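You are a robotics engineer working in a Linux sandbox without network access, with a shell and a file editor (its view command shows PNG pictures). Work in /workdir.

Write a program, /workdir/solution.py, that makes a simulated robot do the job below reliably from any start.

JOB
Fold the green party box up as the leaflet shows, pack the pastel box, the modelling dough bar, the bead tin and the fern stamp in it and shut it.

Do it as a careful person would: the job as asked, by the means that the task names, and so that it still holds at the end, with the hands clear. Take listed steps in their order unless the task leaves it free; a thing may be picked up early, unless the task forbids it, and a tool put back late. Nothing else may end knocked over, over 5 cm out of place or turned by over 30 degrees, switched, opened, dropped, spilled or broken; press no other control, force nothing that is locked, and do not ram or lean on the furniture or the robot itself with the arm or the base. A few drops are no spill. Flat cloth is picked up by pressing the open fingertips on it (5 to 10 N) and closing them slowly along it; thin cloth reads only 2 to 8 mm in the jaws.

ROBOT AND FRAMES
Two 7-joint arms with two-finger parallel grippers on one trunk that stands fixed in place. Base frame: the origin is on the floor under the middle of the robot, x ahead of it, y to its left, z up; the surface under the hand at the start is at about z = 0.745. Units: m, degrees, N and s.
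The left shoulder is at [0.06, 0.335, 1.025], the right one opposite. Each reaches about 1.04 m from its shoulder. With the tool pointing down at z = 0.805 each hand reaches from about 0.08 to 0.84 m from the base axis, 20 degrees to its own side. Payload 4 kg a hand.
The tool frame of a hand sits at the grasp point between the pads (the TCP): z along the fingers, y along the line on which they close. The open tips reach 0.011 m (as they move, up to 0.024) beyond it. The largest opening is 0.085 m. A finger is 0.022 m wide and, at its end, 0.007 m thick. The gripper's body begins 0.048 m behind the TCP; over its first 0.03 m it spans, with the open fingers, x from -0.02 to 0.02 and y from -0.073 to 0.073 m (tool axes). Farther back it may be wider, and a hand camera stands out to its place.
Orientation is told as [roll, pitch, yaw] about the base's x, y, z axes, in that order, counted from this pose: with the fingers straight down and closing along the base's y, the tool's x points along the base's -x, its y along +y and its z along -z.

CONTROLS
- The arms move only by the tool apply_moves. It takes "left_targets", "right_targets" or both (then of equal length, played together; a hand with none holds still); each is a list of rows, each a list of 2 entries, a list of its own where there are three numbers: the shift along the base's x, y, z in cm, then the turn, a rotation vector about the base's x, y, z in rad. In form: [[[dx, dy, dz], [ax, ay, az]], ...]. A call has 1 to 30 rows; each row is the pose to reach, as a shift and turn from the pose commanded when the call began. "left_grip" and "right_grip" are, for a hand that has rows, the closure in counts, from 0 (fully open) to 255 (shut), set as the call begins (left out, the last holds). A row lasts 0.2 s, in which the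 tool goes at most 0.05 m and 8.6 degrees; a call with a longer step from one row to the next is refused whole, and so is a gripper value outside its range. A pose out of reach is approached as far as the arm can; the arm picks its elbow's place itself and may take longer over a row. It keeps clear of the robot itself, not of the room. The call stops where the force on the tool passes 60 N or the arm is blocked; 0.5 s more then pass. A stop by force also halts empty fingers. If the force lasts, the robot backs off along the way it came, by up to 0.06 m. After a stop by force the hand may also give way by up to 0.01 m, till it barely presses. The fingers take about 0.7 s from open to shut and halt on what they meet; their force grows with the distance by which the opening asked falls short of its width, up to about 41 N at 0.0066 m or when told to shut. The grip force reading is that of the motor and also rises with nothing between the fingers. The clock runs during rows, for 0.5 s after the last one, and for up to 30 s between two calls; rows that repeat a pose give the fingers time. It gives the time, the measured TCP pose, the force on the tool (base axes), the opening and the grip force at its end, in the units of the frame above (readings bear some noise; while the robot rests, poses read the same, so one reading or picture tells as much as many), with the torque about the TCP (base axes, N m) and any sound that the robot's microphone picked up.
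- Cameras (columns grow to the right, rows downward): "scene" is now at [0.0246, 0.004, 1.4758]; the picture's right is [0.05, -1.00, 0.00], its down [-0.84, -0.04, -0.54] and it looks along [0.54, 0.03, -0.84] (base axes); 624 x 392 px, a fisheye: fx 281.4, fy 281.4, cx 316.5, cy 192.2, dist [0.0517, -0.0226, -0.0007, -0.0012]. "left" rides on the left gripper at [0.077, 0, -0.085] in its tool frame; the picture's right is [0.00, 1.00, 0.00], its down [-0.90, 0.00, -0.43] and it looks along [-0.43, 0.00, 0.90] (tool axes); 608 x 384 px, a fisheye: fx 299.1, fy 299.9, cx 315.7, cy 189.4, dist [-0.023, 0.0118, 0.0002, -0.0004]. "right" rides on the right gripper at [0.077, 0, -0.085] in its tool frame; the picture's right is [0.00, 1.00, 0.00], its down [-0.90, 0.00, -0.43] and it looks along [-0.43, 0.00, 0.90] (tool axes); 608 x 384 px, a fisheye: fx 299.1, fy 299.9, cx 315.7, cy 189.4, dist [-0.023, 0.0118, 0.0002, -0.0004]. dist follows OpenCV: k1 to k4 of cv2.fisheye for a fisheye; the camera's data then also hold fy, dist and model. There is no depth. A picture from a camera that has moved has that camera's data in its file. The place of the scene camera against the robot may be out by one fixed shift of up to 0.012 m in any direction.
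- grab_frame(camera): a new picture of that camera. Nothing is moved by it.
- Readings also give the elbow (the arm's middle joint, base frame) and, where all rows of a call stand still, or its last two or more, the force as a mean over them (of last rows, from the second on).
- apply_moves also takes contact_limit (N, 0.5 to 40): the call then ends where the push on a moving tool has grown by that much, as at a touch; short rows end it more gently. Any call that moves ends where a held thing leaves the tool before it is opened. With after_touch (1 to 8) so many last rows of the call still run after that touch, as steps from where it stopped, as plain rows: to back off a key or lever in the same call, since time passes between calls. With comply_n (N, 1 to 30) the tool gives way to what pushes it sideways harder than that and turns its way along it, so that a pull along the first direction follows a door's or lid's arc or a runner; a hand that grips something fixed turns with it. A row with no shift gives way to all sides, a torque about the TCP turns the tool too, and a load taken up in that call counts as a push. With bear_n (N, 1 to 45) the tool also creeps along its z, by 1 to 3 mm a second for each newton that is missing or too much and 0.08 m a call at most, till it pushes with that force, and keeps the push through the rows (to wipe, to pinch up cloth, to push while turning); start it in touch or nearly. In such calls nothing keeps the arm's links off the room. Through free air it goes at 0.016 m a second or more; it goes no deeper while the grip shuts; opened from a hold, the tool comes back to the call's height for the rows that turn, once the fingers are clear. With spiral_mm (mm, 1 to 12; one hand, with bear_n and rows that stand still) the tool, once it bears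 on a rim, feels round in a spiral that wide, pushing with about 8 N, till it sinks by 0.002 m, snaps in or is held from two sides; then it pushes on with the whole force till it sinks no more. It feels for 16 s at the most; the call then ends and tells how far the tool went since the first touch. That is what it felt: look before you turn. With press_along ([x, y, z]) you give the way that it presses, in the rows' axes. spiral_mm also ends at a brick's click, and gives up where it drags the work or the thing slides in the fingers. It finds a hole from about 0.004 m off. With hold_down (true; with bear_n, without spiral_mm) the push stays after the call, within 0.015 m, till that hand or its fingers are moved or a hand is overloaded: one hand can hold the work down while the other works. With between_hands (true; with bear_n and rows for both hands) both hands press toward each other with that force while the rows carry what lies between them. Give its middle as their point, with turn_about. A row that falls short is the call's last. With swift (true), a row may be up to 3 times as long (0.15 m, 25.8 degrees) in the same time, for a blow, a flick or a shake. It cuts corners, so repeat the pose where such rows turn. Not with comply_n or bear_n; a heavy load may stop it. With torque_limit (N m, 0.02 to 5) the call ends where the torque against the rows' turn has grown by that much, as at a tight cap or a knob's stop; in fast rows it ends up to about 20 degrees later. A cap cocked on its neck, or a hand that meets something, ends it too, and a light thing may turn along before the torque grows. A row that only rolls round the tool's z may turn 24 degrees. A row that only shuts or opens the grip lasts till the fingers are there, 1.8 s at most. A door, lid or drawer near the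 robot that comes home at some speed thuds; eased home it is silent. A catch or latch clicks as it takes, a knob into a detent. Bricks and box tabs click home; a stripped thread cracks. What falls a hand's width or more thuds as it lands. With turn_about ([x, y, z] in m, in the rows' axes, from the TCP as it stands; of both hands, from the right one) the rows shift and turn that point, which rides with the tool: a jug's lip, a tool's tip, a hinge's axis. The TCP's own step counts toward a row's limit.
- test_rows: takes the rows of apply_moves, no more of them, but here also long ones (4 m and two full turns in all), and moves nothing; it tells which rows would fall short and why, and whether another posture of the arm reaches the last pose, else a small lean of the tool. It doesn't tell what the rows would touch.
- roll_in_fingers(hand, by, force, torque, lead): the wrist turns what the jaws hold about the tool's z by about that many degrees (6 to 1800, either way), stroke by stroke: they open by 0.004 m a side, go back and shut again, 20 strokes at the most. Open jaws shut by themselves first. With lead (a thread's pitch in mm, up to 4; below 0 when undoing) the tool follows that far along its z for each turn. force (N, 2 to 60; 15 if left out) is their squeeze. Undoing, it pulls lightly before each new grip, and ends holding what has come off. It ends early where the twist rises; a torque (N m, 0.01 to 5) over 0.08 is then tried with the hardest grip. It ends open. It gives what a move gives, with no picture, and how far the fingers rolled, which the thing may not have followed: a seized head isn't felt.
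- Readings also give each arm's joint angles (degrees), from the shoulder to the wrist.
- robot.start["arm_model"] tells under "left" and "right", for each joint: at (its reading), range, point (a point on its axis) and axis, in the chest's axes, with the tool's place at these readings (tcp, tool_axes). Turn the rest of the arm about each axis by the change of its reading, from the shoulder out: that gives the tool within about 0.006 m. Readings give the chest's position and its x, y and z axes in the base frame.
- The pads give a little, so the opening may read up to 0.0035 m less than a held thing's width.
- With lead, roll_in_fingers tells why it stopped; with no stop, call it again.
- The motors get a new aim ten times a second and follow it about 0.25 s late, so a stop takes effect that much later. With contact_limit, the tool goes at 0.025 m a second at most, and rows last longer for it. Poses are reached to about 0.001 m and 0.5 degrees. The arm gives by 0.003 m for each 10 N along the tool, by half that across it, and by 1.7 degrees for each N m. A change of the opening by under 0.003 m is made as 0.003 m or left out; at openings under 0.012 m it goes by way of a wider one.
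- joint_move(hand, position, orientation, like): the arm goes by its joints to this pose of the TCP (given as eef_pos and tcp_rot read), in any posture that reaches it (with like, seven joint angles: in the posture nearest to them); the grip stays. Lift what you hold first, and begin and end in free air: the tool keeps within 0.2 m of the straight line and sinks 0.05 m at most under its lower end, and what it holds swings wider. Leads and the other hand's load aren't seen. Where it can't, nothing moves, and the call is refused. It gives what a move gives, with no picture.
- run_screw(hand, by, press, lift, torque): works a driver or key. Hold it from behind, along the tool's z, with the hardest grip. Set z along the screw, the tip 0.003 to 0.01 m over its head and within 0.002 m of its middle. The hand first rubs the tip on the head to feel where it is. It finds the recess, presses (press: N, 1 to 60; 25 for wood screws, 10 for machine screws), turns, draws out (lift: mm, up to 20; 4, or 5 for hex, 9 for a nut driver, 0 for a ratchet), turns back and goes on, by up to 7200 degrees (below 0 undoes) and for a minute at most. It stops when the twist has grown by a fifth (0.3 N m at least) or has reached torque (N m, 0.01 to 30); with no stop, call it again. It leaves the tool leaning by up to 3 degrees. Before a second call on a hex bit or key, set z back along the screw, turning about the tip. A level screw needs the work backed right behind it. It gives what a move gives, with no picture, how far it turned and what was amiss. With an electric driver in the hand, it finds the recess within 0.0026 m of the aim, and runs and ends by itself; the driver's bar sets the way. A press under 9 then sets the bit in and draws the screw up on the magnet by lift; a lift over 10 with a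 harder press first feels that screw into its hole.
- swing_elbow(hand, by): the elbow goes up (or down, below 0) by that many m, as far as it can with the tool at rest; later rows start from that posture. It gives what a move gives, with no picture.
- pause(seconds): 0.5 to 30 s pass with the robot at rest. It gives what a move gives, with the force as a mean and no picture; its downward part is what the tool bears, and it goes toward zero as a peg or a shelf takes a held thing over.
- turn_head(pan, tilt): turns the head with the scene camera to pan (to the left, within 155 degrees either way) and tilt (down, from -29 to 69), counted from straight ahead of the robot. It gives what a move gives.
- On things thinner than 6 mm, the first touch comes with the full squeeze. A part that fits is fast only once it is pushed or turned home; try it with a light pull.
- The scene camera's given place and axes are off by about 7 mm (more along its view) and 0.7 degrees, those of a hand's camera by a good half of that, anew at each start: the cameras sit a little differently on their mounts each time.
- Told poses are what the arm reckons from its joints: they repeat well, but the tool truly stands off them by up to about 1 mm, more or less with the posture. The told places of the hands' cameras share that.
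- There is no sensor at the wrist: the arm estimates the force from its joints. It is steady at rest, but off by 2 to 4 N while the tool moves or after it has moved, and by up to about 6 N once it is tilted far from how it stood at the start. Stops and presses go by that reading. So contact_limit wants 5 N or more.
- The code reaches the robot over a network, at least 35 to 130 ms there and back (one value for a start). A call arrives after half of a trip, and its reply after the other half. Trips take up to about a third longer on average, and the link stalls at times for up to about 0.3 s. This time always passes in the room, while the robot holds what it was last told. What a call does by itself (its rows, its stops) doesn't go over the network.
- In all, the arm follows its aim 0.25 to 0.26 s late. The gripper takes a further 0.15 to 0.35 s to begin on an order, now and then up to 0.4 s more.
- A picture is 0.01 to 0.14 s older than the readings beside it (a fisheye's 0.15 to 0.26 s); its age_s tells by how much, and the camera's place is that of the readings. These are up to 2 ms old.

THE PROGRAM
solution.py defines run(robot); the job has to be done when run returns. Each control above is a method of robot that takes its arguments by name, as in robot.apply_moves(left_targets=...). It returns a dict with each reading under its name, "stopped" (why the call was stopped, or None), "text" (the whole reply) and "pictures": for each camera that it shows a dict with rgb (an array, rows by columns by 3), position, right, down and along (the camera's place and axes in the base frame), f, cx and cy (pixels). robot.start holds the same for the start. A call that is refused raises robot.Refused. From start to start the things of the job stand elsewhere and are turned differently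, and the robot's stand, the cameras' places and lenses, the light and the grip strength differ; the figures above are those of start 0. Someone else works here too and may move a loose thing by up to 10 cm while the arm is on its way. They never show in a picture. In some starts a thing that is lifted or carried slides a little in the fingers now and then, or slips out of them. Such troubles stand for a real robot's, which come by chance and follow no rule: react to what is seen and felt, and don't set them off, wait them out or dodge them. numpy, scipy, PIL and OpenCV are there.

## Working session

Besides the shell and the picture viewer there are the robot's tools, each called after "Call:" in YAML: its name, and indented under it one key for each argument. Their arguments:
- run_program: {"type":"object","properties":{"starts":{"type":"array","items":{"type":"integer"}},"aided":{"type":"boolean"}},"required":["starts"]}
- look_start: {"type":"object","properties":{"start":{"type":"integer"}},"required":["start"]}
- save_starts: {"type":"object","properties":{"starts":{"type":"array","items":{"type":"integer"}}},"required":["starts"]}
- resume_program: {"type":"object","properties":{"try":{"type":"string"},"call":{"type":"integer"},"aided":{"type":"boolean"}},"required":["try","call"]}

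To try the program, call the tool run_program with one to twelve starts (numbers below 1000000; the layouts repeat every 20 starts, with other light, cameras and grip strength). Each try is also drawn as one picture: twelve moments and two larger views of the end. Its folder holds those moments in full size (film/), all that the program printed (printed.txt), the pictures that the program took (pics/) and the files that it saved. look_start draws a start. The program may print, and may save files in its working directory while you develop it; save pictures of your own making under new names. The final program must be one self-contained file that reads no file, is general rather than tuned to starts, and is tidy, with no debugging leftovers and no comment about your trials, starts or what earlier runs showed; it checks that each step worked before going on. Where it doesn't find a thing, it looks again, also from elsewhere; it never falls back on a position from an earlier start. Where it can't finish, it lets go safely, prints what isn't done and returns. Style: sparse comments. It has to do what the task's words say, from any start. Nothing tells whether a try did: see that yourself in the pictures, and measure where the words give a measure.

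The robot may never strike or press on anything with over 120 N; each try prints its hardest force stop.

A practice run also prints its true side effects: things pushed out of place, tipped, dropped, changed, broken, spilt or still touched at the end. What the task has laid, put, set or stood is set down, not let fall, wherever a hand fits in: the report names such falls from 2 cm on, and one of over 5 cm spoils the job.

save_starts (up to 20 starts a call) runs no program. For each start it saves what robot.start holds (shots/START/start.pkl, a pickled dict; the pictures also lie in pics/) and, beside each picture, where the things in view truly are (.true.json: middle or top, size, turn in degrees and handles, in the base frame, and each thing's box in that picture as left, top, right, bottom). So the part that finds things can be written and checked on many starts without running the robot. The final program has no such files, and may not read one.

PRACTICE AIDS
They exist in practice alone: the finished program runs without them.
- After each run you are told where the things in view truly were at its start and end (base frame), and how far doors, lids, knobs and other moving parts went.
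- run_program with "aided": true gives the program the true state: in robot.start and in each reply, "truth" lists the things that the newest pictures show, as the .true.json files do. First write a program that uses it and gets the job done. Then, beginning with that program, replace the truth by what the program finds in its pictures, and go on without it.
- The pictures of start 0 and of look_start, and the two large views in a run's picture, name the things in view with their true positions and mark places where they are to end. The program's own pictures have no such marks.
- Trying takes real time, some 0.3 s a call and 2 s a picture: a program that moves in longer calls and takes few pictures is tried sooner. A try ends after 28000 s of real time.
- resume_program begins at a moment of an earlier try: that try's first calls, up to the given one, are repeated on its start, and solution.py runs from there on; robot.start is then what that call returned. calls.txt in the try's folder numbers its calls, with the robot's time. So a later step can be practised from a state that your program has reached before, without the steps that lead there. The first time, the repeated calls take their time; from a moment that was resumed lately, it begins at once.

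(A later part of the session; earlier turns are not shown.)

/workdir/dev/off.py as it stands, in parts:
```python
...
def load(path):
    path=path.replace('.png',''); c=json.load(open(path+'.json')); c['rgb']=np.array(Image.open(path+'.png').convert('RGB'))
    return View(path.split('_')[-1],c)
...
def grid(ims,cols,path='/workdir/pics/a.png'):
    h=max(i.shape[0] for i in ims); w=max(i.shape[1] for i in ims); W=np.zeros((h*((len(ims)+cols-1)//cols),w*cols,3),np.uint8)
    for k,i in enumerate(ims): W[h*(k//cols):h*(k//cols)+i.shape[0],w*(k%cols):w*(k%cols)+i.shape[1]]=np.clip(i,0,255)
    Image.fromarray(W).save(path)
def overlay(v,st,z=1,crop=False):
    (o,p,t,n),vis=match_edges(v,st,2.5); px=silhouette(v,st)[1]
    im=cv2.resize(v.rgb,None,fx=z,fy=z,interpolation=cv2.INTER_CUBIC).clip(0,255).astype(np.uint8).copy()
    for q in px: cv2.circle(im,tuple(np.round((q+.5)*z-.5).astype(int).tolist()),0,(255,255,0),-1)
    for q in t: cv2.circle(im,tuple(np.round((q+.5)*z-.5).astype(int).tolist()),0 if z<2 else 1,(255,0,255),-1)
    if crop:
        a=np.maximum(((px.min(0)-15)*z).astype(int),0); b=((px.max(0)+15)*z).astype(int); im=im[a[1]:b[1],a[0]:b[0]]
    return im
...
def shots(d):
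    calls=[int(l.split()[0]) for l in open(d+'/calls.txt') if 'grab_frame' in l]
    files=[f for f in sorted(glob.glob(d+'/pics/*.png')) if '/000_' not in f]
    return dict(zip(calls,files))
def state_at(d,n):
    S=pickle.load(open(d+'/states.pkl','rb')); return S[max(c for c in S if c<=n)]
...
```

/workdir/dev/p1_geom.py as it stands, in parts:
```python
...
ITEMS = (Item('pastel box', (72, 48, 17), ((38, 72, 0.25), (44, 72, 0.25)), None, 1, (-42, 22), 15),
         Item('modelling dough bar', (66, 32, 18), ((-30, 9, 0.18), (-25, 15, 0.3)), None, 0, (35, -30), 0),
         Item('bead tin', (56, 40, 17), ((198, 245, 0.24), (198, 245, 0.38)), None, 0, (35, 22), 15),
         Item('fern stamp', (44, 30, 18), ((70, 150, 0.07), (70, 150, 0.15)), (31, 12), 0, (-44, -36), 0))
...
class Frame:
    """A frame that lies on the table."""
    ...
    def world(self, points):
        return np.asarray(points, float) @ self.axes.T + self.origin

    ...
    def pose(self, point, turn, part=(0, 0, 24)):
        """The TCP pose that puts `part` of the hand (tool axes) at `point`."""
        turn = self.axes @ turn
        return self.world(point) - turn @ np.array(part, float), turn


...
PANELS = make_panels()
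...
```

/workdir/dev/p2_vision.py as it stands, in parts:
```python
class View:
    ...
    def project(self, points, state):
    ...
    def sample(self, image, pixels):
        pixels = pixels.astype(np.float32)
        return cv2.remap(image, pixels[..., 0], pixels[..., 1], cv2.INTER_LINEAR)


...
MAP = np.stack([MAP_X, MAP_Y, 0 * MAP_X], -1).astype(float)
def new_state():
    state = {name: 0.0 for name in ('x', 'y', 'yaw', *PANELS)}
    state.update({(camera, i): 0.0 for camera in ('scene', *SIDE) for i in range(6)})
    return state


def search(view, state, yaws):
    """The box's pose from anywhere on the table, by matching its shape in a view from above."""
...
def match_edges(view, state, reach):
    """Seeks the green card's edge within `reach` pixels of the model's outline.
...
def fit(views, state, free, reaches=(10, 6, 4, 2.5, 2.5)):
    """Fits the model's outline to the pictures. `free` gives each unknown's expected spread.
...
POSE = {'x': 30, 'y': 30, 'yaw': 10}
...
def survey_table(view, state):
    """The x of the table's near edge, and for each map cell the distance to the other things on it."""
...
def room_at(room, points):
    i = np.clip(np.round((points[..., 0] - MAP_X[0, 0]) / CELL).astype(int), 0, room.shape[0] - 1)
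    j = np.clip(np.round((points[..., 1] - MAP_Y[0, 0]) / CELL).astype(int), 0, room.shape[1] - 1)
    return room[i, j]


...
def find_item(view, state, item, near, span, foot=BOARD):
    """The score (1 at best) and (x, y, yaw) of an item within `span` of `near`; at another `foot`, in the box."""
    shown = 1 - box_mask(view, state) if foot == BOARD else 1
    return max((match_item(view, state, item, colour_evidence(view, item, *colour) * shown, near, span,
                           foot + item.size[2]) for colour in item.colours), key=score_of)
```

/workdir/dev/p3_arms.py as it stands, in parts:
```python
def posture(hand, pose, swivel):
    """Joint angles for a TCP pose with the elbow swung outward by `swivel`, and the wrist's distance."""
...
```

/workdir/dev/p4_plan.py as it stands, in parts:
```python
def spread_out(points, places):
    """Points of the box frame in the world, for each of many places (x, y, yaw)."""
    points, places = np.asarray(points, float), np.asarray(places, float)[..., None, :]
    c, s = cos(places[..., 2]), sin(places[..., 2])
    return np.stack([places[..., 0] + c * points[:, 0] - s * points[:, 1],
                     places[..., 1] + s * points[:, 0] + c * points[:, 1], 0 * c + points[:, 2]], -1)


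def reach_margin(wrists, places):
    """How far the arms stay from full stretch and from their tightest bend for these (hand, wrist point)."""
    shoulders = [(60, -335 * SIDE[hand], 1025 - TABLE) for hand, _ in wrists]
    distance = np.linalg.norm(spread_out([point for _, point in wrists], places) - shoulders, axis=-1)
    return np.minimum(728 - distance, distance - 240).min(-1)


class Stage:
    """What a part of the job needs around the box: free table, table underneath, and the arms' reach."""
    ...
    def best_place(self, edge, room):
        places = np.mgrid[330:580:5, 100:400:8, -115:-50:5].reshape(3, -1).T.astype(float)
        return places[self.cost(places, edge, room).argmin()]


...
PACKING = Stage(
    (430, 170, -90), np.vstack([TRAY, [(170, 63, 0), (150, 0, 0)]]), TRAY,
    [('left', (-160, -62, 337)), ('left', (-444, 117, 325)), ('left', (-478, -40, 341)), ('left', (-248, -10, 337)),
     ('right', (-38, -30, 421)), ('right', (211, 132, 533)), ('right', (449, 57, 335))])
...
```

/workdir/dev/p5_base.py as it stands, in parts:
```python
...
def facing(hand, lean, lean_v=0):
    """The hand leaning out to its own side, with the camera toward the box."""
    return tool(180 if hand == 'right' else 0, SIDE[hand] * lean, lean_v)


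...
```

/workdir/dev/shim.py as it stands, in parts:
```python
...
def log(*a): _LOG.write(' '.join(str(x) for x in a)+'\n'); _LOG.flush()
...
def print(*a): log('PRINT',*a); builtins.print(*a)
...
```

View /workdir/runs/072_start24/film.png

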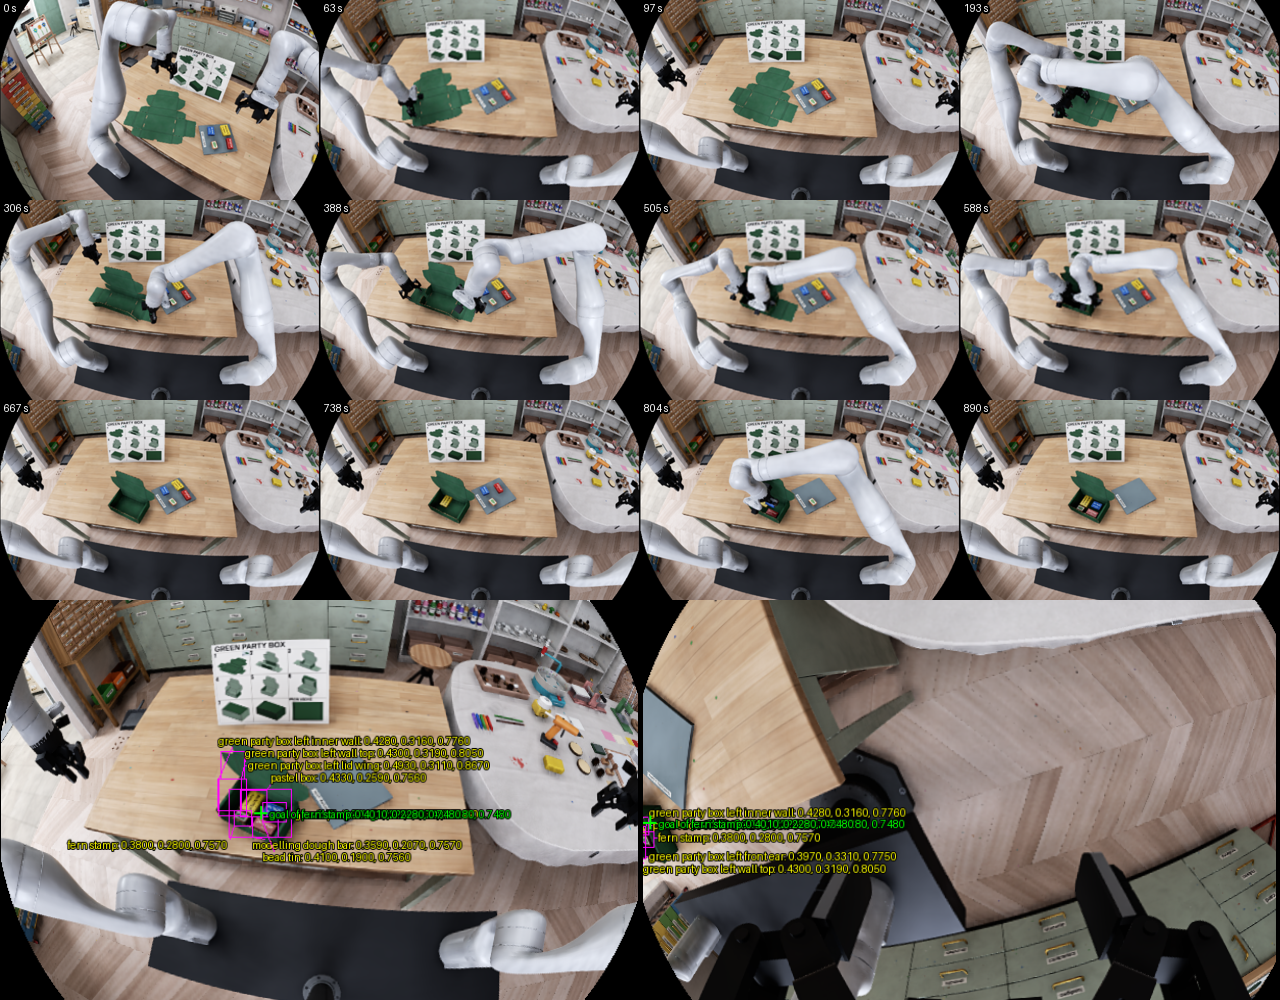

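```bash
cd /workdir; cat > /tmp/t.py <<'E'
exec(open('/workdir/dev/off.py').read())
import re
P={}
for d in sorted(glob.glob('/workdir/runs/0[67]*')):
    try: L=open(d+'/log.txt').read()
    except: continue
    m=re.findall(r'plan \[(.*?)\] -> None',L)
    s=int(d.split('start')[1])
    if len(m)>=2 and 'pack_item' in L: P[s%20,s]=[[float(x) for x in k.split()] for k in (m[0],m[-1])]
pickle.dump(P,open('/workdir/dev/places.pkl','wb'))
W=pickle.load(open('/workdir/runs/072_start25/poses.pkl','rb'))
wing=[(w,h,ps) for w,h,ps,_ in W if w.startswith('fold_wing') and h=='right']
print([ (w,len(ps)) for w,h,ps in wing])
for k in sorted(P):
    b=Frame(*P[k][1]); 
    out=[]
    for sw in (10,25):
        q,n=posture('right',b.pose((205,-40,170),facing('right',50)),sw); out.append('A%d n%.0f q6 %.0f q7 %.0f'%(sw,n,q[5],q[6]))
        Q=np.array([posture('right',(b.world(p),b.axes@r),sw)[0] for w,h,ps in wing for p,r in ps])
        out.append('W q4 %.0f q6 %.0f..%.0f q7 %.0f..%.0f'%(Q[:,3].max(),Q[:,5].min(),Q[:,5].max(),Q[:,6].min(),Q[:,6].max()))
    print(k,np.round(P[k][0]),np.round(P[k][1]),' | '.join(out))
E
python3 /tmp/t.py
```

```text
[('fold_wing', 3), ('fold_wing', 14), ('fold_wing>grip', 2), ('fold_wing>grip', 2)]
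(0, 0) [465. 196. -90.] [456. 202. -90.] A10 n381 q6 42 q7 134 | W q4 103 q6 40..51 q7 126..136 | A25 n381 q6 29 q7 122 | W q4 103 q6 29..41 q7 117..129
(0, 20) [479. 196. -86.] [430. 170. -90.] A10 n352 q6 43 q7 138 | W q4 109 q6 41..51 q7 131..142 | A25 n352 q6 30 q7 127 | W q4 109 q6 28..41 q7 121..136
(1, 1) [473. 197. -80.] [427. 173. -90.] A10 n347 q6 43 q7 139 | W q4 110 q6 40..51 q7 132..143 | A25 n347 q6 29 q7 128 | W q4 110 q6 28..40 q7 122..137
(2, 22) [450. 198. -89.] [450. 200. -88.] A10 n389 q6 44 q7 133 | W q4 101 q6 42..53 q7 125..135 | A25 n389 q6 31 q7 121 | W q4 101 q6 30..43 q7 116..127
(3, 3) [453. 211. -90.] [430. 172. -90.] A10 n348 q6 43 q7 139 | W q4 110 q6 40..51 q7 132..143 | A25 n348 q6 29 q7 128 | W q4 110 q6 28..40 q7 122..137
(3, 23) [450. 209. -90.] [432. 171. -90.] A10 n350 q6 43 q7 138 | W q4 109 q6 40..51 q7 131..143 | A25 n350 q6 30 q7 127 | W q4 109 q6 28..40 q7 122..136
(4, 4) [ 430.  294. -104.] [ 391.  238. -105.] A10 n246 q6 29 q7 174 | W q4 134 q6 32..38 q7 163..176 | A25 n246 q6 23 q7 -155 | W q4 134 q6 23..28 q7 -177..175
(4, 24) [ 423.  294. -104.] [ 397.  228. -110.] A10 n229 q6 31 q7 -177 | W q4 139 q6 33..41 q7 -180..180 | A25 n229 q6 29 q7 -147 | W q4 139 q6 27..33 q7 -170..-155
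(5, 25) [510. 202. -75.] [451. 169. -90.] A10 n370 q6 44 q7 136 | W q4 105 q6 42..53 q7 128..139 | A25 n370 q6 32 q7 124 | W q4 105 q6 30..43 q7 119..131
(6, 6) [479. 199. -81.] [427. 172. -90.] A10 n346 q6 43 q7 139 | W q4 110 q6 40..50 q7 132..143 | A25 n346 q6 29 q7 128 | W q4 110 q6 27..40 q7 122..138
(6, 26) [476. 195. -85.] [430. 171. -90.] A10 n349 q6 43 q7 139 | W q4 109 q6 41..51 q7 131..143 | A25 n349 q6 30 q7 127 | W q4 109 q6 28..40 q7 122..137
(7, 7) [481. 202. -93.] [426. 170. -90.] A10 n348 q6 43 q7 139 | W q4 110 q6 41..51 q7 132..143 | A25 n348 q6 30 q7 127 | W q4 110 q6 28..40 q7 122..137
(7, 27) [474. 193. -86.] [431. 171. -90.] A10 n349 q6 43 q7 139 | W q4 109 q6 40..51 q7 131..143 | A25 n349 q6 30 q7 127 | W q4 109 q6 28..40 q7 122..137
(8, 8) [516. 238. -90.] [450. 170. -90.] A10 n368 q6 44 q7 136 | W q4 105 q6 42..52 q7 129..139 | A25 n368 q6 31 q7 124 | W q4 105 q6 29..42 q7 119..132
(8, 28) [515. 238. -90.] [463. 180. -89.] A10 n387 q6 45 q7 133 | W q4 101 q6 42..53 q7 126..135 | A25 n387 q6 32 q7 121 | W q4 101 q6 31..44 q7 116..127
(9, 9) [415. 234. -95.] [427. 172. -90.] A10 n349 q6 43 q7 139 | W q4 109 q6 41..51 q7 132..143 | A25 n349 q6 30 q7 127 | W q4 109 q6 28..40 q7 122..137
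(9, 29) [ 415.  228. -100.] [430. 172. -90.] A10 n349 q6 43 q7 139 | W q4 109 q6 40..51 q7 132..143 | A25 n349 q6 29 q7 127 | W q4 109 q6 28..40 q7 122..137
(10, 10) [415. 221. -97.] [426. 173. -89.] A10 n350 q6 43 q7 138 | W q4 109 q6 41..51 q7 131..143 | A25 n350 q6 30 q7 127 | W q4 109 q6 28..40 q7 122..136
(10, 30) [ 410.  212. -100.] [430. 171. -90.] A10 n353 q6 43 q7 138 | W q4 109 q6 41..51 q7 131..142 | A25 n353 q6 30 q7 126 | W q4 109 q6 28..41 q7 121..135
(11, 11) [ 397.  296. -100.] [431. 172. -90.] A10 n351 q6 43 q7 138 | W q4 109 q6 41..51 q7 131..142 | A25 n351 q6 30 q7 127 | W q4 109 q6 28..40 q7 122..136
(11, 31) [ 398.  294. -100.] [428. 173. -90.] A10 n347 q6 43 q7 139 | W q4 110 q6 40..51 q7 132..143 | A25 n347 q6 29 q7 128 | W q4 110 q6 27..40 q7 122..137
(12, 12) [410. 260. -99.] [430. 213. -90.] A10 n355 q6 39 q7 138 | W q4 108 q6 38..48 q7 130..141 | A25 n355 q6 26 q7 128 | W q4 108 q6 26..37 q7 121..136
(12, 32) [412. 261. -98.] [419. 205. -85.] A10 n380 q6 44 q7 134 | W q4 103 q6 42..53 q7 127..137 | A25 n380 q6 32 q7 122 | W q4 103 q6 30..43 q7 117..129
(13, 33) [416. 197. -97.] [416. 198. -95.] A10 n303 q6 36 q7 147 | W q4 119 q6 35..44 q7 140..153 | A25 n303 q6 21 q7 146 | W q4 119 q6 22..31 q7 133..156
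(14, 14) [437. 229. -91.] [430. 172. -90.] A10 n352 q6 43 q7 138 | W q4 109 q6 41..51 q7 131..142 | A25 n352 q6 30 q7 127 | W q4 109 q6 28..40 q7 121..136
(14, 34) [435. 228. -90.] [431. 172. -90.] A10 n352 q6 43 q7 138 | W q4 109 q6 41..51 q7 131..142 | A25 n352 q6 30 q7 127 | W q4 109 q6 28..41 q7 121..136
(15, 15) [ 411.  195. -103.] [ 413.  194. -102.] A10 n256 q6 32 q7 161 | W q4 130 q6 33..40 q7 152..167 | A25 n256 q6 19 q7 179 | W q4 130 q6 21..25 q7 -180..180
(15, 35) [ 411.  195. -100.] [410. 197. -99.] A10 n276 q6 33 q7 154 | W q4 125 q6 34..41 q7 146..161 | A25 n276 q6 19 q7 162 | W q4 125 q6 21..27 q7 142..170
(16, 16) [510. 202. -76.] [455. 172. -90.] A10 n377 q6 45 q7 135 | W q4 104 q6 42..53 q7 127..137 | A25 n377 q6 32 q7 123 | W q4 104 q6 30..43 q7 118..130
(16, 36) [511. 203. -76.] [455. 172. -89.] A10 n379 q6 45 q7 135 | W q4 103 q6 42..53 q7 127..137 | A25 n379 q6 33 q7 122 | W q4 103 q6 31..44 q7 117..129
(17, 17) [ 414.  194. -100.] [416. 193. -98.] A10 n282 q6 34 q7 152 | W q4 124 q6 34..42 q7 145..159 | A25 n282 q6 19 q7 158 | W q4 124 q6 21..28 q7 140..167
(17, 37) [ 420.  196. -100.] [ 420.  199. -100.] A10 n278 q6 33 q7 155 | W q4 125 q6 33..41 q7 147..161 | A25 n278 q6 18 q7 165 | W q4 125 q6 20..27 q7 143..171
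(18, 18) [474. 195. -86.] [430. 170. -90.] A10 n351 q6 43 q7 138 | W q4 109 q6 41..51 q7 131..143 | A25 n351 q6 30 q7 127 | W q4 109 q6 28..40 q7 122..136
(19, 19) [439. 196. -89.] [441. 198. -88.] A10 n382 q6 44 q7 134 | W q4 102 q6 42..53 q7 126..136 | A25 n382 q6 31 q7 122 | W q4 102 q6 30..43 q7 117..128
```

```bash
cd /workdir; cat > /tmp/t.py <<'E'
exec(open('/workdir/dev/off.py').read())
import re
P2=Stage(PACKING.ideal,PACKING.free,PACKING.supported,PACKING.wrists+[('right',(460,-40,384))])
P3=Stage(PACKING.ideal,PACKING.free,PACKING.supported,PACKING.wrists+[('right',(480,-40,384))])
for d in sorted(glob.glob('/workdir/runs/072*')+glob.glob('/workdir/runs/068*')):
    L=open(d+'/log.txt').read().split('\n'); F=shots(d)
    ks=[i for i,l in enumerate(L) if 'plan [' in l and i>150]
    if not ks: continue
    n=int(L[ks[0]-1].split()[0]); st=state_at(d,n); v=load(F[n]); e,room=survey_table(v,st)
    o=[]
    for S in (PACKING,P2,P3):
        p=S.best_place(e,room); o.append('%s m%s'%(p,np.array([room_at(room,spread_out(S.free,p)).min(),spread_out(S.supported,p)[...,0].min()-e,reach_margin(S.wrists,p)])))
    if o[0][:18]!=o[2][:18]: print(d[14:],*o)
    if '24' in d[-2:]:
        im=v.sample(v.rgb,v.project(MAP,st)).clip(0,255).astype(np.uint8).copy(); im[(room<3)&(room>-3)]=(255,0,0)
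        for S,c in((PACKING,(255,255,0)),(P3,(0,0,255))):
            for q in spread_out(S.free,S.best_place(e,room)): cv2.circle(im,(int((q[1]+700)/4),int((q[0]-120)/4)),1,c,-1)
        grid([cv2.resize(im[::-1,::-1],None,fx=3,fy=3)],1)
E
python3 /tmp/t.py
```

```text
068_start4 [ 390.  236. -105.] m[20.  21.3 24.2] [ 385.  244. -100.] m[20.  23.6 22.6] [375. 244. -95.] m[20.  21.5 30.3]
072_start24 [ 395.  228. -110.] m[20.  23.6 25.9] [ 385.  244. -100.] m[20.  27.6 22.6] [385. 252. -95.] m[20.  35.5 19. ]
```

View /workdir/pics/a.png

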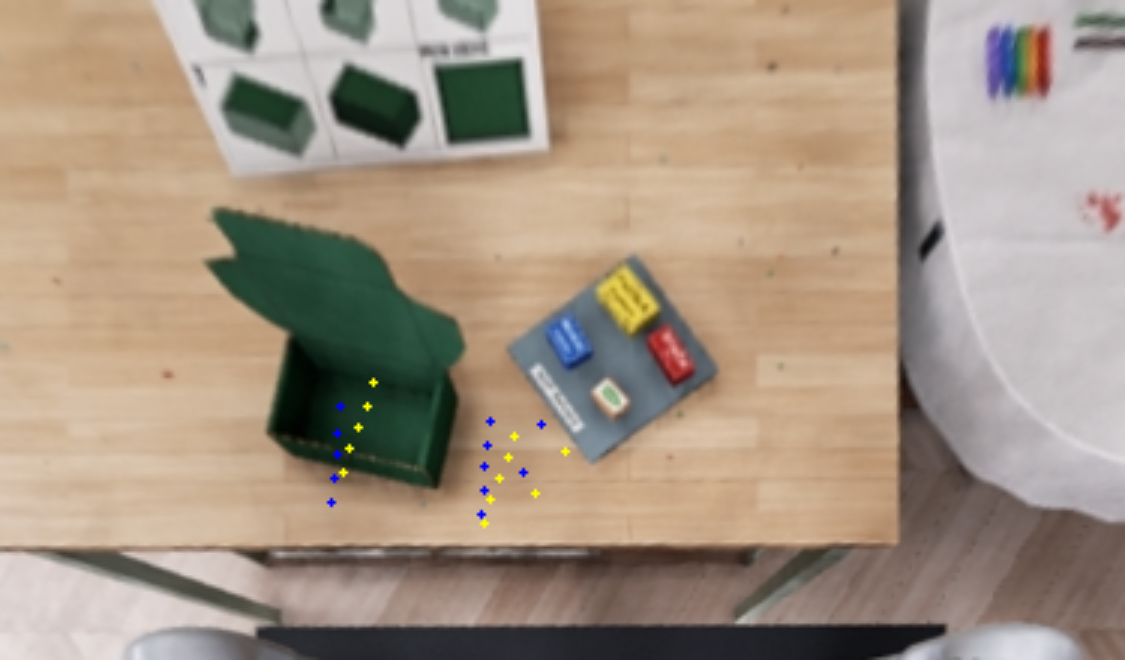

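```bash
cd /workdir; grep -h LOCATE runs/072_start31/log.txt | cut -c1-90; for d in runs/072* runs/068*; do echo -n "$d "; grep LOCATE $d/log.txt | grep -o ' [01]\.[0-9][0-9] ' | sort -n | head -3 | tr -d '\n'; echo; done
```

```text
28 LOCATE 0.99 [ 397.5  293.5 -100.4] d(-1,0,0.1) sd [0.3 0.5 0.1]  | 
58 LOCATE right 0.72 [395.8 293.  -99.6] d(-1,2,-0.7) sd [0.2 0.3 0.1]  | 
81 LOCATE right 0.08 [395.7 292.6 -99.4] d(-2,2,-0.4) sd [0.9 1.  0.4] back=21 | 
95 LOCATE right 0.16 [396.2 292.2 -99.4] d(-2,1,-0.3) sd [0.9 2.4 0.6] front=19 back=20 | 
120 LOCATE right 0.84 [396.7 291.9 -99.6] d(-2,1,-0.2) sd [0.3 0.2 0.1] back=21 lfe=-19 rf
140 LOCATE left 0.86 [396.2 294.4 -99.3] d(-1,-0,0.2) sd [0.2 0.3 0.1] lid=-0 lbe=-19 lfe=
172 LOCATE right 0.71 [396.4 292.4 -99.1] d(-3,1,-0.8) sd [0.3 0.3 0.1] back=81 lid=0 lbe=
210 LOCATE left 0.78 [398.1 293.4 -99.4] d(-2,-0,-0.4) sd [0.2 0.4 0.1] lid=2 lbe=82 lfe=8
274 LOCATE right 0.75 [397.8 293.  -99.3] d(-2,1,-0.5) sd [0.3 0.2 0.1] lid=1 rbe=84 rfe=8
336 LOCATE 0.97 [397.7 293.4 -99.3] d(-3,-0,-0.5) sd [0.5 0.5 0.3] lid=2 | 
341 LOCATE left 0.84 [398.2 295.5 -99.2] d(-0,-0,-0.7) sd [0.4 0.3 0.2] lid=2 rbe=84 rfe=8
354 LOCATE 0.97 [428.3 172.7 -90.1] d(-0,-0,0.1) sd [0.6 0.5 0.3] lid=2 | 
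359 LOCATE 0.97 [428.4 172.6 -90.1] d(-0,-0,0.1) sd [0.6 0.5 0.3] lid=2 | 
391 LOCATE right 0.78 [428.7 172.6 -89.8] d(-0,-1,-0.2) sd [0.1 0.4 0.1] lid=1 | 
414 LOCATE right 0.89 [428.6 172.  -89.8] d(-1,-1,-0.2) sd [0.1 0.4 0.1] lid=2 | 
437 LOCATE right 0.86 [428.4 172.4 -89.7] d(-1,-0,-0.3) sd [0.1 0.4 0.1] lid=-0 | 
460 LOCATE right 0.81 [428.6 173.  -89.8] d(0,-1,-0.2) sd [0.1 0.4 0.1] lid=0 | 
477 LOCATE left 0.95 [427.2 174.  -90.4] d(1,1,0.4) sd [0.2 0.2 0.1] lid=1 rbe=86 rfe=85 |
500 LOCATE right 0.94 [426.2 173.3 -89.8] d(0,1,-0.2) sd [0.2 0.2 0.2] lid=1 rbe=85 rfe=85
524 LOCATE 0.94 [436.3 173.8 -92.7] d(-0,-0,0.2) sd [0.6 0.5 0.4] lid=2 flap=50 lw=103 rbe
532 LOCATE right 0.89 [436.3 173.4 -92.2] d(0,-0,-0.2) sd [0.6 0.4 0.2] lid=2 flap=50 lw=1
runs/072_start20  0.80  0.81  0.89 
runs/072_start23  0.80  0.84  0.88 
runs/072_start24  0.82  0.84  0.88 
runs/072_start25  0.81  0.81  0.82 
runs/072_start26  0.77  0.88  0.89 
runs/072_start28  0.84  0.86  0.87 
runs/072_start30  0.75  0.86  0.88 
runs/072_start31  0.08  0.16  0.71 
runs/072_start32  0.81  0.82  0.84 
runs/072_start34  0.86  0.88  0.90 
runs/072_start35  0.76  0.84  0.86 
runs/072_start36  0.87  0.88  0.88 
runs/068_start21  0.70  0.83  0.83 
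runs/068_start22  0.80  0.87  0.88 
runs/068_start25  0.78  0.80  0.83 
runs/068_start27  0.89  0.90  0.90 
runs/068_start29  0.77  0.89  0.89 
runs/068_start33  0.76  0.82  0.88 
runs/068_start37  0.74  0.79  0.84 
runs/068_start4  0.79  0.83  0.84 
```

```bash
cd /workdir; cat > /tmp/t.py <<'E'
exec(open('/workdir/dev/off.py').read())
d='/workdir/runs/072_start31'; F=shots(d); ims=[]
for n in (58,81,95,172):
    st=state_at(d,n); V=[load(F[n-1]),load(F[n])]
    free={**POSE, **{name: 4 if st[name] else 0.01 for name in PANELS if name != 'base'}}
    print(n,round(fit(V,st,free)[1],2),[(len(match_edges(v,st,2.5)[0][0]),match_edges(v,st,2.5)[1]) for v in V])
    if n in(81,95): ims+=[overlay(V[0],st),np.repeat(V[0].evidence[...,None]*127+127,3,-1)]
grid(ims,2)
v=V[0]; print(v.rgb[150:160,250:260].mean((0,1)))
E
python3 /tmp/t.py
```

```text
58 0.72 [(213, 360), (216, 221)]
81 0.59 [(160, 391), (202, 219)]
95 0.56 [(167, 386), (141, 145)]
172 0.72 [(268, 341), (217, 281)]
[65.  96.1 61.7]
```

View /workdir/pics/a.png

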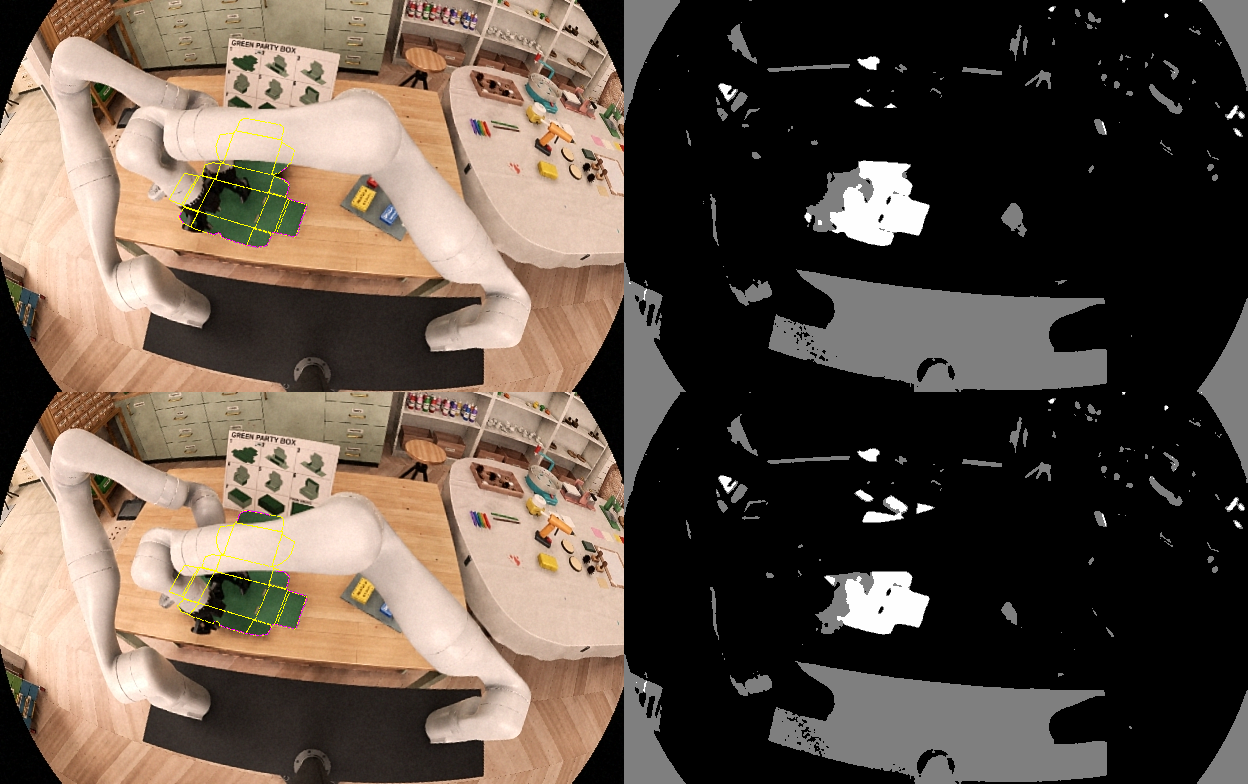

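Call:
save_starts:
  starts: [500,501,502,503,504,505,506,507,508,509,510,511,512,513,514,515,516,517,518,519]

```text
shots/500: start.pkl, pics/000_scene.true.json, pics/000_right.true.json, pics/000_left.true.json
shots/501: start.pkl, pics/000_scene.true.json, pics/000_right.true.json, pics/000_left.true.json
shots/502: start.pkl, pics/000_scene.true.json, pics/000_right.true.json, pics/000_left.true.json
shots/503: start.pkl, pics/000_scene.true.json, pics/000_right.true.json, pics/000_left.true.json
shots/504: start.pkl, pics/000_scene.true.json, pics/000_right.true.json, pics/000_left.true.json
shots/505: start.pkl, pics/000_scene.true.json, pics/000_right.true.json, pics/000_left.true.json
shots/506: start.pkl, pics/000_scene.true.json, pics/000_right.true.json, pics/000_left.true.json
shots/507: start.pkl, pics/000_scene.true.json, pics/000_right.true.json, pics/000_left.true.json
shots/508: start.pkl, pics/000_scene.true.json, pics/000_right.true.json, pics/000_left.true.json
shots/509: start.pkl, pics/000_scene.true.json, pics/000_right.true.json, pics/000_left.true.json
shots/510: start.pkl, pics/000_scene.true.json, pics/000_right.true.json, pics/000_left.true.json
shots/511: start.pkl, pics/000_scene.true.json, pics/000_right.true.json, pics/000_left.true.json
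shots/512: start.pkl, pics/000_scene.true.json, pics/000_right.true.json, pics/000_left.true.json
shots/513: start.pkl, pics/000_scene.true.json, pics/000_right.true.json, pics/000_left.true.json
shots/514: start.pkl, pics/000_scene.true.json, pics/000_right.true.json, pics/000_left.true.json
shots/515: start.pkl, pics/000_scene.true.json, pics/000_right.true.json, pics/000_left.true.json
shots/516: start.pkl, pics/000_scene.true.json, pics/000_right.true.json, pics/000_left.true.json
shots/517: start.pkl, pics/000_scene.true.json, pics/000_right.true.json, pics/000_left.true.json
shots/518: start.pkl, pics/000_scene.true.json, pics/000_right.true.json, pics/000_left.true.json
shots/519: start.pkl, pics/000_scene.true.json, pics/000_right.true.json, pics/000_left.true.json
```

Call:
save_starts:
  starts: [520,521,522,523,524,525,526,527,528,529,530,531,532,533,534,535,536,537,538,539]

```text
shots/520: start.pkl, pics/000_scene.true.json, pics/000_right.true.json, pics/000_left.true.json
shots/521: start.pkl, pics/000_scene.true.json, pics/000_right.true.json, pics/000_left.true.json
shots/522: start.pkl, pics/000_scene.true.json, pics/000_right.true.json, pics/000_left.true.json
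shots/523: start.pkl, pics/000_scene.true.json, pics/000_right.true.json, pics/000_left.true.json
shots/524: start.pkl, pics/000_scene.true.json, pics/000_right.true.json, pics/000_left.true.json
shots/525: start.pkl, pics/000_scene.true.json, pics/000_right.true.json, pics/000_left.true.json
shots/526: start.pkl, pics/000_scene.true.json, pics/000_right.true.json, pics/000_left.true.json
shots/527: start.pkl, pics/000_scene.true.json, pics/000_right.true.json, pics/000_left.true.json
shots/528: start.pkl, pics/000_scene.true.json, pics/000_right.true.json, pics/000_left.true.json
shots/529: start.pkl, pics/000_scene.true.json, pics/000_right.true.json, pics/000_left.true.json
shots/530: start.pkl, pics/000_scene.true.json, pics/000_right.true.json, pics/000_left.true.json
shots/531: start.pkl, pics/000_scene.true.json, pics/000_right.true.json, pics/000_left.true.json
shots/532: start.pkl, pics/000_scene.true.json, pics/000_right.true.json, pics/000_left.true.json
shots/533: start.pkl, pics/000_scene.true.json, pics/000_right.true.json, pics/000_left.true.json
shots/534: start.pkl, pics/000_scene.true.json, pics/000_right.true.json, pics/000_left.true.json
shots/535: start.pkl, pics/000_scene.true.json, pics/000_right.true.json, pics/000_left.true.json
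shots/536: start.pkl, pics/000_scene.true.json, pics/000_right.true.json, pics/000_left.true.json
shots/537: start.pkl, pics/000_scene.true.json, pics/000_right.true.json, pics/000_left.true.json
shots/538: start.pkl, pics/000_scene.true.json, pics/000_right.true.json, pics/000_left.true.json
shots/539: start.pkl, pics/000_scene.true.json, pics/000_right.true.json, pics/000_left.true.json
```

Call:
save_starts:
  starts: [540,541,542,543,544,545,546,547,548,549,550,551,552,553,554,555,556,557,558,559]

```text
shots/540: start.pkl, pics/000_scene.true.json, pics/000_right.true.json, pics/000_left.true.json
shots/541: start.pkl, pics/000_scene.true.json, pics/000_right.true.json, pics/000_left.true.json
shots/542: start.pkl, pics/000_scene.true.json, pics/000_right.true.json, pics/000_left.true.json
shots/543: start.pkl, pics/000_scene.true.json, pics/000_right.true.json, pics/000_left.true.json
shots/544: start.pkl, pics/000_scene.true.json, pics/000_right.true.json, pics/000_left.true.json
shots/545: start.pkl, pics/000_scene.true.json, pics/000_right.true.json, pics/000_left.true.json
shots/546: start.pkl, pics/000_scene.true.json, pics/000_right.true.json, pics/000_left.true.json
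shots/547: start.pkl, pics/000_scene.true.json, pics/000_right.true.json, pics/000_left.true.json
shots/548: start.pkl, pics/000_scene.true.json, pics/000_right.true.json, pics/000_left.true.json
shots/549: start.pkl, pics/000_scene.true.json, pics/000_right.true.json, pics/000_left.true.json
shots/550: start.pkl, pics/000_scene.true.json, pics/000_right.true.json, pics/000_left.true.json
shots/551: start.pkl, pics/000_scene.true.json, pics/000_right.true.json, pics/000_left.true.json
shots/552: start.pkl, pics/000_scene.true.json, pics/000_right.true.json, pics/000_left.true.json
shots/553: start.pkl, pics/000_scene.true.json, pics/000_right.true.json, pics/000_left.true.json
shots/554: start.pkl, pics/000_scene.true.json, pics/000_right.true.json, pics/000_left.true.json
shots/555: start.pkl, pics/000_scene.true.json, pics/000_right.true.json, pics/000_left.true.json
shots/556: start.pkl, pics/000_scene.true.json, pics/000_right.true.json, pics/000_left.true.json
shots/557: start.pkl, pics/000_scene.true.json, pics/000_right.true.json, pics/000_left.true.json
shots/558: start.pkl, pics/000_scene.true.json, pics/000_right.true.json, pics/000_left.true.json
shots/559: start.pkl, pics/000_scene.true.json, pics/000_right.true.json, pics/000_left.true.json
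```

```bash
cd /workdir; python3 -c "
import json;print(json.dumps(json.load(open('shots/500/pics/000_scene.true.json')))[:900])"; cat > /tmp/t.py <<'E'
exec(open('/workdir/dev/off.py').read())
R=[]
for d in sorted(glob.glob('/workdir/shots/*'),key=lambda d:int(d.split('/')[-1])):
    V=[load(f'{d}/pics/000_{c}.png') for c in('scene','left','right')]
    row=[]
    for v in V:
        r,g,b=np.moveaxis(v.rgb,-1,0); m=(r>g)&(g>b)&(r>1.2*b)&(r>90)
        w=np.median(v.rgb[m],0); row+=[w[0],w[0]/w[1],w[1]/w[2]]
    R.append((int(d.split('/')[-1]),row,V))
A=np.array([r[1] for r in R]); np.set_printoptions(precision=2)
print(np.percentile(A,[0,5,50,95,100],axis=0))
idx=[]
for c in range(3): idx+=[A[:,c].argmin(),A[:,c].argmax()]
for i in idx: print(R[i][0],A[i,:3])
grid([R[i][2][0].rgb for i in idx],2)
E
python3 /tmp/t.py
```

```text
{"time_s": 0.0, "things": [{"name": "green party box", "centre": [0.465, 0.228, 0.746], "size": [0.196, 0.123, 0.003], "yaw": -112.0, "tilt": 0, "foot_top_z": [0.745, 0.748], "box": [167, 184, 238, 230]}, {"name": "pastel box", "centre": [0.576, -0.27, 0.762], "size": [0.072, 0.048, 0.017], "yaw": 160.0, "tilt": 0, "foot_top_z": [0.754, 0.771], "box": [344, 136, 360, 157]}, {"name": "green party box inside", "top": [0.469, 0.227, 0.748], "size": [0.152, 0.096], "yaw": -112.0}, {"name": "modelling dough bar", "centre": [0.492, -0.238, 0.763], "size": [0.066, 0.032, 0.018], "yaw": 153.0, "tilt": 0, "foot_top_z": [0.754, 0.772], "box": [343, 157, 357, 180]}, {"name": "bead tin", "centre": [0.615, -0.185, 0.762], "size": [0.056, 0.04, 0.017], "yaw": 152.0, "tilt": 0, "foot_top_z": [0.754, 0.771], "box": [316, 132, 333, 149]}, {"name": "fern stamp", "centre": [0.529, -0.149, 0.763], "size": [
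[[143.     1.1    1.09 168.     1.08   1.14 164.     1.08   1.12]
 [154.     1.14   1.14 177.8    1.12   1.17 173.85   1.12   1.18]
 [186.5    1.19   1.23 202.5    1.17   1.24 198.     1.19   1.25]
 [214.1    1.27   1.32 233.05   1.29   1.37 235.2    1.28   1.35]
 [235.     1.32   1.33 247.     1.32   1.38 253.     1.33   1.41]]
530 [143.     1.27   1.33]
4 [235.     1.16   1.27]
526 [191.     1.1    1.21]
6 [175.     1.32   1.27]
536 [160.     1.19   1.09]
517 [208.     1.26   1.33]
```

View /workdir/pics/a.png

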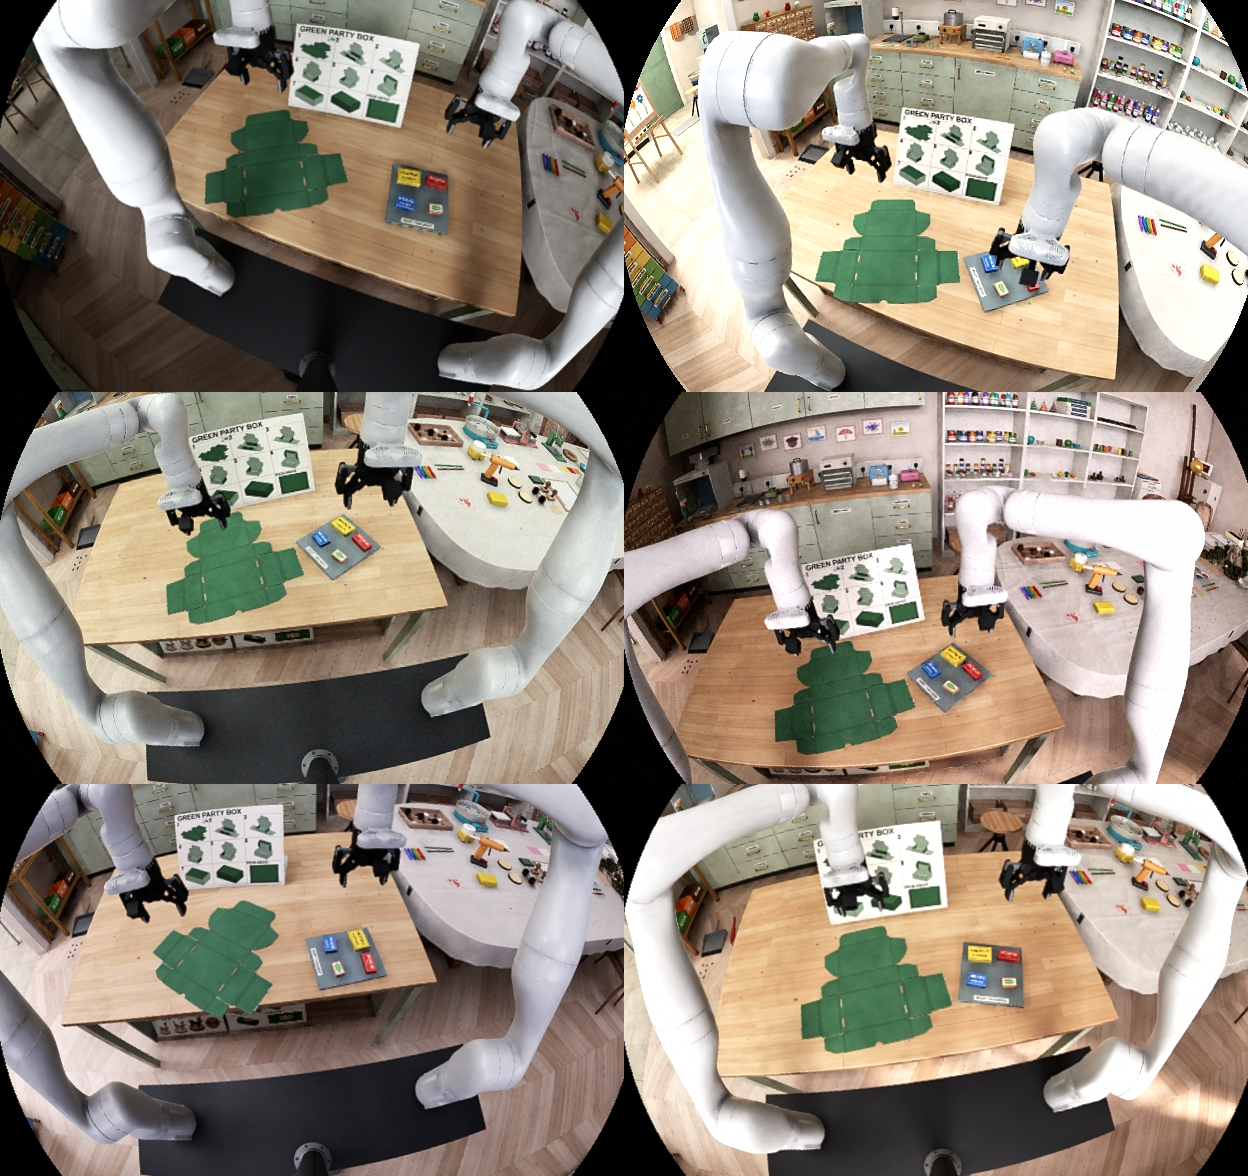

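```bash
cd /workdir; cat > dev/t_wb.py <<'E'
exec(open('/workdir/dev/off.py').read())
def gains(rgb):
    r,g,b=np.moveaxis(rgb[::3,::3],-1,0)
    wood=(r>1.05*g)&(r<1.5*g)&(g>1.04*b)&(g<1.6*b)&(r>110)&(r<250)
    return np.array([1.19/np.median(r[wood]/g[wood]),np.median(g[wood]/b[wood])/1.24,wood.mean()])
np.set_printoptions(precision=2)
for d in sorted(glob.glob('/workdir/runs/072*')):
    G={}
    for f in sorted(glob.glob(d+'/pics/*.png'))[3:]:
        G.setdefault(f[:-4].split('_')[-1],[]).append(gains(np.float32(Image.open(f).convert('RGB'))))
    print(d[-7:],*[f'{c[0]} {np.min(g,0)} {np.max(g,0)[:2]}' for c,g in sorted(G.items())])
E
python3 dev/t_wb.py
```

```text
start20 l [1.03 0.98 0.04] [1.05 1.02] r [0.94 0.99 0.24] [1.01 1.06] s [1.   0.93 0.34] [1.01 0.95]
start23 l [1.01 0.95 0.02] [1.04 1.  ] r [0.97 0.95 0.24] [1.04 1.  ] s [1.02 0.93 0.29] [1.03 0.95]
start24 l [1.01 0.87 0.02] [1.11 0.98] r [1.01 0.94 0.13] [1.07 0.98] s [1.   0.89 0.2 ] [1.01 0.96]
start25 l [1.05 0.91 0.03] [1.07 0.97] r [0.99 0.88 0.16] [1.04 1.01] s [1.03 0.88 0.15] [1.04 0.89]
start26 l [0.94 1.   0.04] [1.03 1.08] r [0.93 1.05 0.24] [0.99 1.14] s [0.96 0.95 0.45] [0.98 0.97]
start28 l [0.99 0.95 0.04] [1.02 1.  ] r [0.99 0.89 0.23] [1.06 1.  ] s [1.02 0.88 0.27] [1.02 0.91]
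start30 l [0.88 1.03 0.04] [0.98 1.17] r [0.92 1.03 0.22] [0.99 1.13] s [0.99 0.94 0.34] [1.01 1.  ]
start31 l [0.94 0.96 0.04] [1.04 1.09] r [0.93 1.05 0.25] [0.99 1.13] s [0.96 0.94 0.62] [1.03 1.01]
start32 l [0.94 0.98 0.03] [1.   1.04] r [0.95 0.99 0.22] [1.   1.03] s [1.01 0.94 0.18] [1.03 0.98]
start34 l [1.01 0.89 0.04] [1.03 0.91] r [1.01 0.9  0.15] [1.07 0.95] s [1.03 0.9  0.19] [1.04 0.92]
start35 l [1.   0.92 0.04] [1.05 1.  ] r [0.98 0.95 0.23] [1.05 1.01] s [1.03 0.9  0.31] [1.04 0.93]
start36 l [1.   0.97 0.02] [1.04 1.05] r [0.93 0.95 0.25] [1.02 1.11] s [1.01 0.95 0.34] [1.02 0.97]
```

```bash
cd /workdir; ./S 072 | grep "^scans\|^=="; cat > dev/t_starts.py <<'E'
exec(open('/workdir/dev/off.py').read())
import os
for d in sorted(glob.glob('/workdir/shots/5??')):
    out=[]
    for c in ('scene','right','left'):
        v=load(f'{d}/pics/000_{c}.png'); T={t['name']:t for t in json.load(open(f'{d}/pics/000_{c}.true.json'))['things']}
        st=new_state()
        b=json.load(open(f'{d}/pics/000_scene.true.json'))['things'][0]
        if b['name']!='green party box': continue
        st.update(x=b['centre'][0]*1000,y=b['centre'][1]*1000,yaw=b['yaw'])
        if c=='scene':
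            m,f=search(v,st,[b['yaw']]); s=fit([v],{**st,**f},POSE)[1]
            if m<0.7 or s<.85: out.append('box %.2f %.2f'%(m,s))
        for it in ITEMS:
            t=T.get(it.name)
            if not t: continue
            bx=t['box']
            if min(bx[:2])<12 or bx[2]>595 or bx[3]>372: continue
            cen=np.array(t['centre'][:2])*1000
            if c=='left': continue
            sc,p=find_item(v,st,it,(530,-110),(240,360))
            e=np.linalg.norm(p[:2]-cen)
            if sc<.55 or e>30: out.append(f'{c[0]}:{it.name.split()[-2]} {sc:.2f} e{e:.0f}')
    if out: print(d[-3:],*out,sep=' | ')
E
timeout 570 python3 dev/t_starts.py
```

```text
== 072_start20
scans B:16..22(21) F:18..24(21) F:62..110(89) B:86..110(88) L:0..5(1) lbe:54..110(82) lfe:6..110(83) rbe:58..110(82) rfe:2..110(82) lw:32..36(None) rw:32..36(None) T:38..110(49) L:86..110(91)
== 072_start23
scans B:18..40(21) F:18..24(21) F:50..110(89) B:86..110(88) L:0..0(1) lbe:54..110(83) lfe:2..110(83) rbe:58..110(86) rfe:2..110(82) lw:32..40(None) rw:32..36(None) T:38..110(50) L:34..110(91)
== 072_start24
scans B:30..40(22) F:18..24(22) F:66..110(88) B:86..110(88) L:-5..0(1) lbe:50..110(83) lfe:6..110(82) rbe:54..110(82) rfe:2..110(82) lw:32..40(None) rw:32..36(None)
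== 072_start25
scans B:16..26(23) F:20..26(23) F:58..110(91) B:86..110(88) L:-5..0(1) lbe:50..110(83) lfe:6..110(83) rbe:58..110(82) rfe:2..110(83) lw:32..36(None) rw:32..36(None) T:38..106(50) L:86..110(91)
== 072_start26
scans B:14..22(21) F:20..26(22) F:58..110(90) B:86..110(88) L:0..0(1) lbe:54..110(82) lfe:6..110(83) rbe:58..110(82) rfe:6..110(83) lw:32..36(None) rw:32..36(None) T:38..110(51) L:90..110(91)
== 072_start28
scans B:16..20(22) F:18..24(21) F:62..110(90) B:86..110(87) L:-5..0(1) lbe:54..110(83) lfe:6..110(82) rbe:42..110(82) rfe:6..110(82) lw:32..36(None) rw:0..8(None) rw:32..36(None) T:38..106(49) L:86..110(91)
== 072_start30
scans B:16..26(22) F:20..26(21) F:66..110(89) B:86..106(89) L:0..0(1) lbe:54..110(83) lfe:6..110(82) rbe:58..110(82) rfe:2..110(82) lw:32..36(None) rw:32..36(None) T:38..110(50) L:86..110(91)
== 072_start31
scans B:12..18(21) F:16..24(20) F:74..110(88) B:86..110(89) L:0..0(1) lbe:54..110(83) lfe:6..110(83) rbe:58..110(81) rfe:2..110(82) lw:32..36(None) rw:32..36(None) T:42..110(49) L:86..110(91)
== 072_start32
scans B:22..40(21) F:18..24(22) F:62..110(90) B:86..106(89) L:0..0(1) lbe:54..110(83) lfe:2..110(83) rbe:58..110(82) rfe:2..110(84) lw:32..36(None) rw:32..36(None) T:42..110(50) L:86..110(91)
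== 072_start34
scans B:16..20(21) F:16..22(21) F:58..110(90) B:86..106(89) L:0..0(1) lbe:50..110(82) lfe:2..110(84) rbe:58..110(83) rfe:2..110(82) lw:32..36(None) rw:32..36(None) T:38..110(51) L:34..110(91)
== 072_start35
scans B:14..22(21) F:20..24(21) F:58..110(90) B:86..110(88) L:0..0(1) lbe:46..110(83) lfe:6..110(82) rbe:58..110(82) rfe:2..110(83) lw:32..36(None) rw:32..36(None) T:38..110(51) L:86..110(91)
== 072_start36
scans B:16..26(22) F:20..26(22) F:58..110(90) B:86..110(88) L:-5..0(1) lbe:50..110(82) lfe:6..110(83) rbe:58..110(82) rfe:2..110(83) lw:32..36(None) rw:36..40(None) T:42..110(50) L:86..110(91)
500 | box 0.93 0.77
504 | box 0.93 0.81
506 | box 0.91 0.76
510 | s:pastel 0.55 e11
517 | s:pastel 0.51 e8
519 | r:pastel 0.45 e392
527 | box 0.90 0.80
530 | s:pastel 0.52 e15
532 | box 0.94 0.80
534 | box 0.93 0.65
535 | r:bead 0.53 e2
536 | box 0.93 0.77
544 | box 0.93 0.56
553 | box 0.92 0.54
556 | box 0.92 0.61
```

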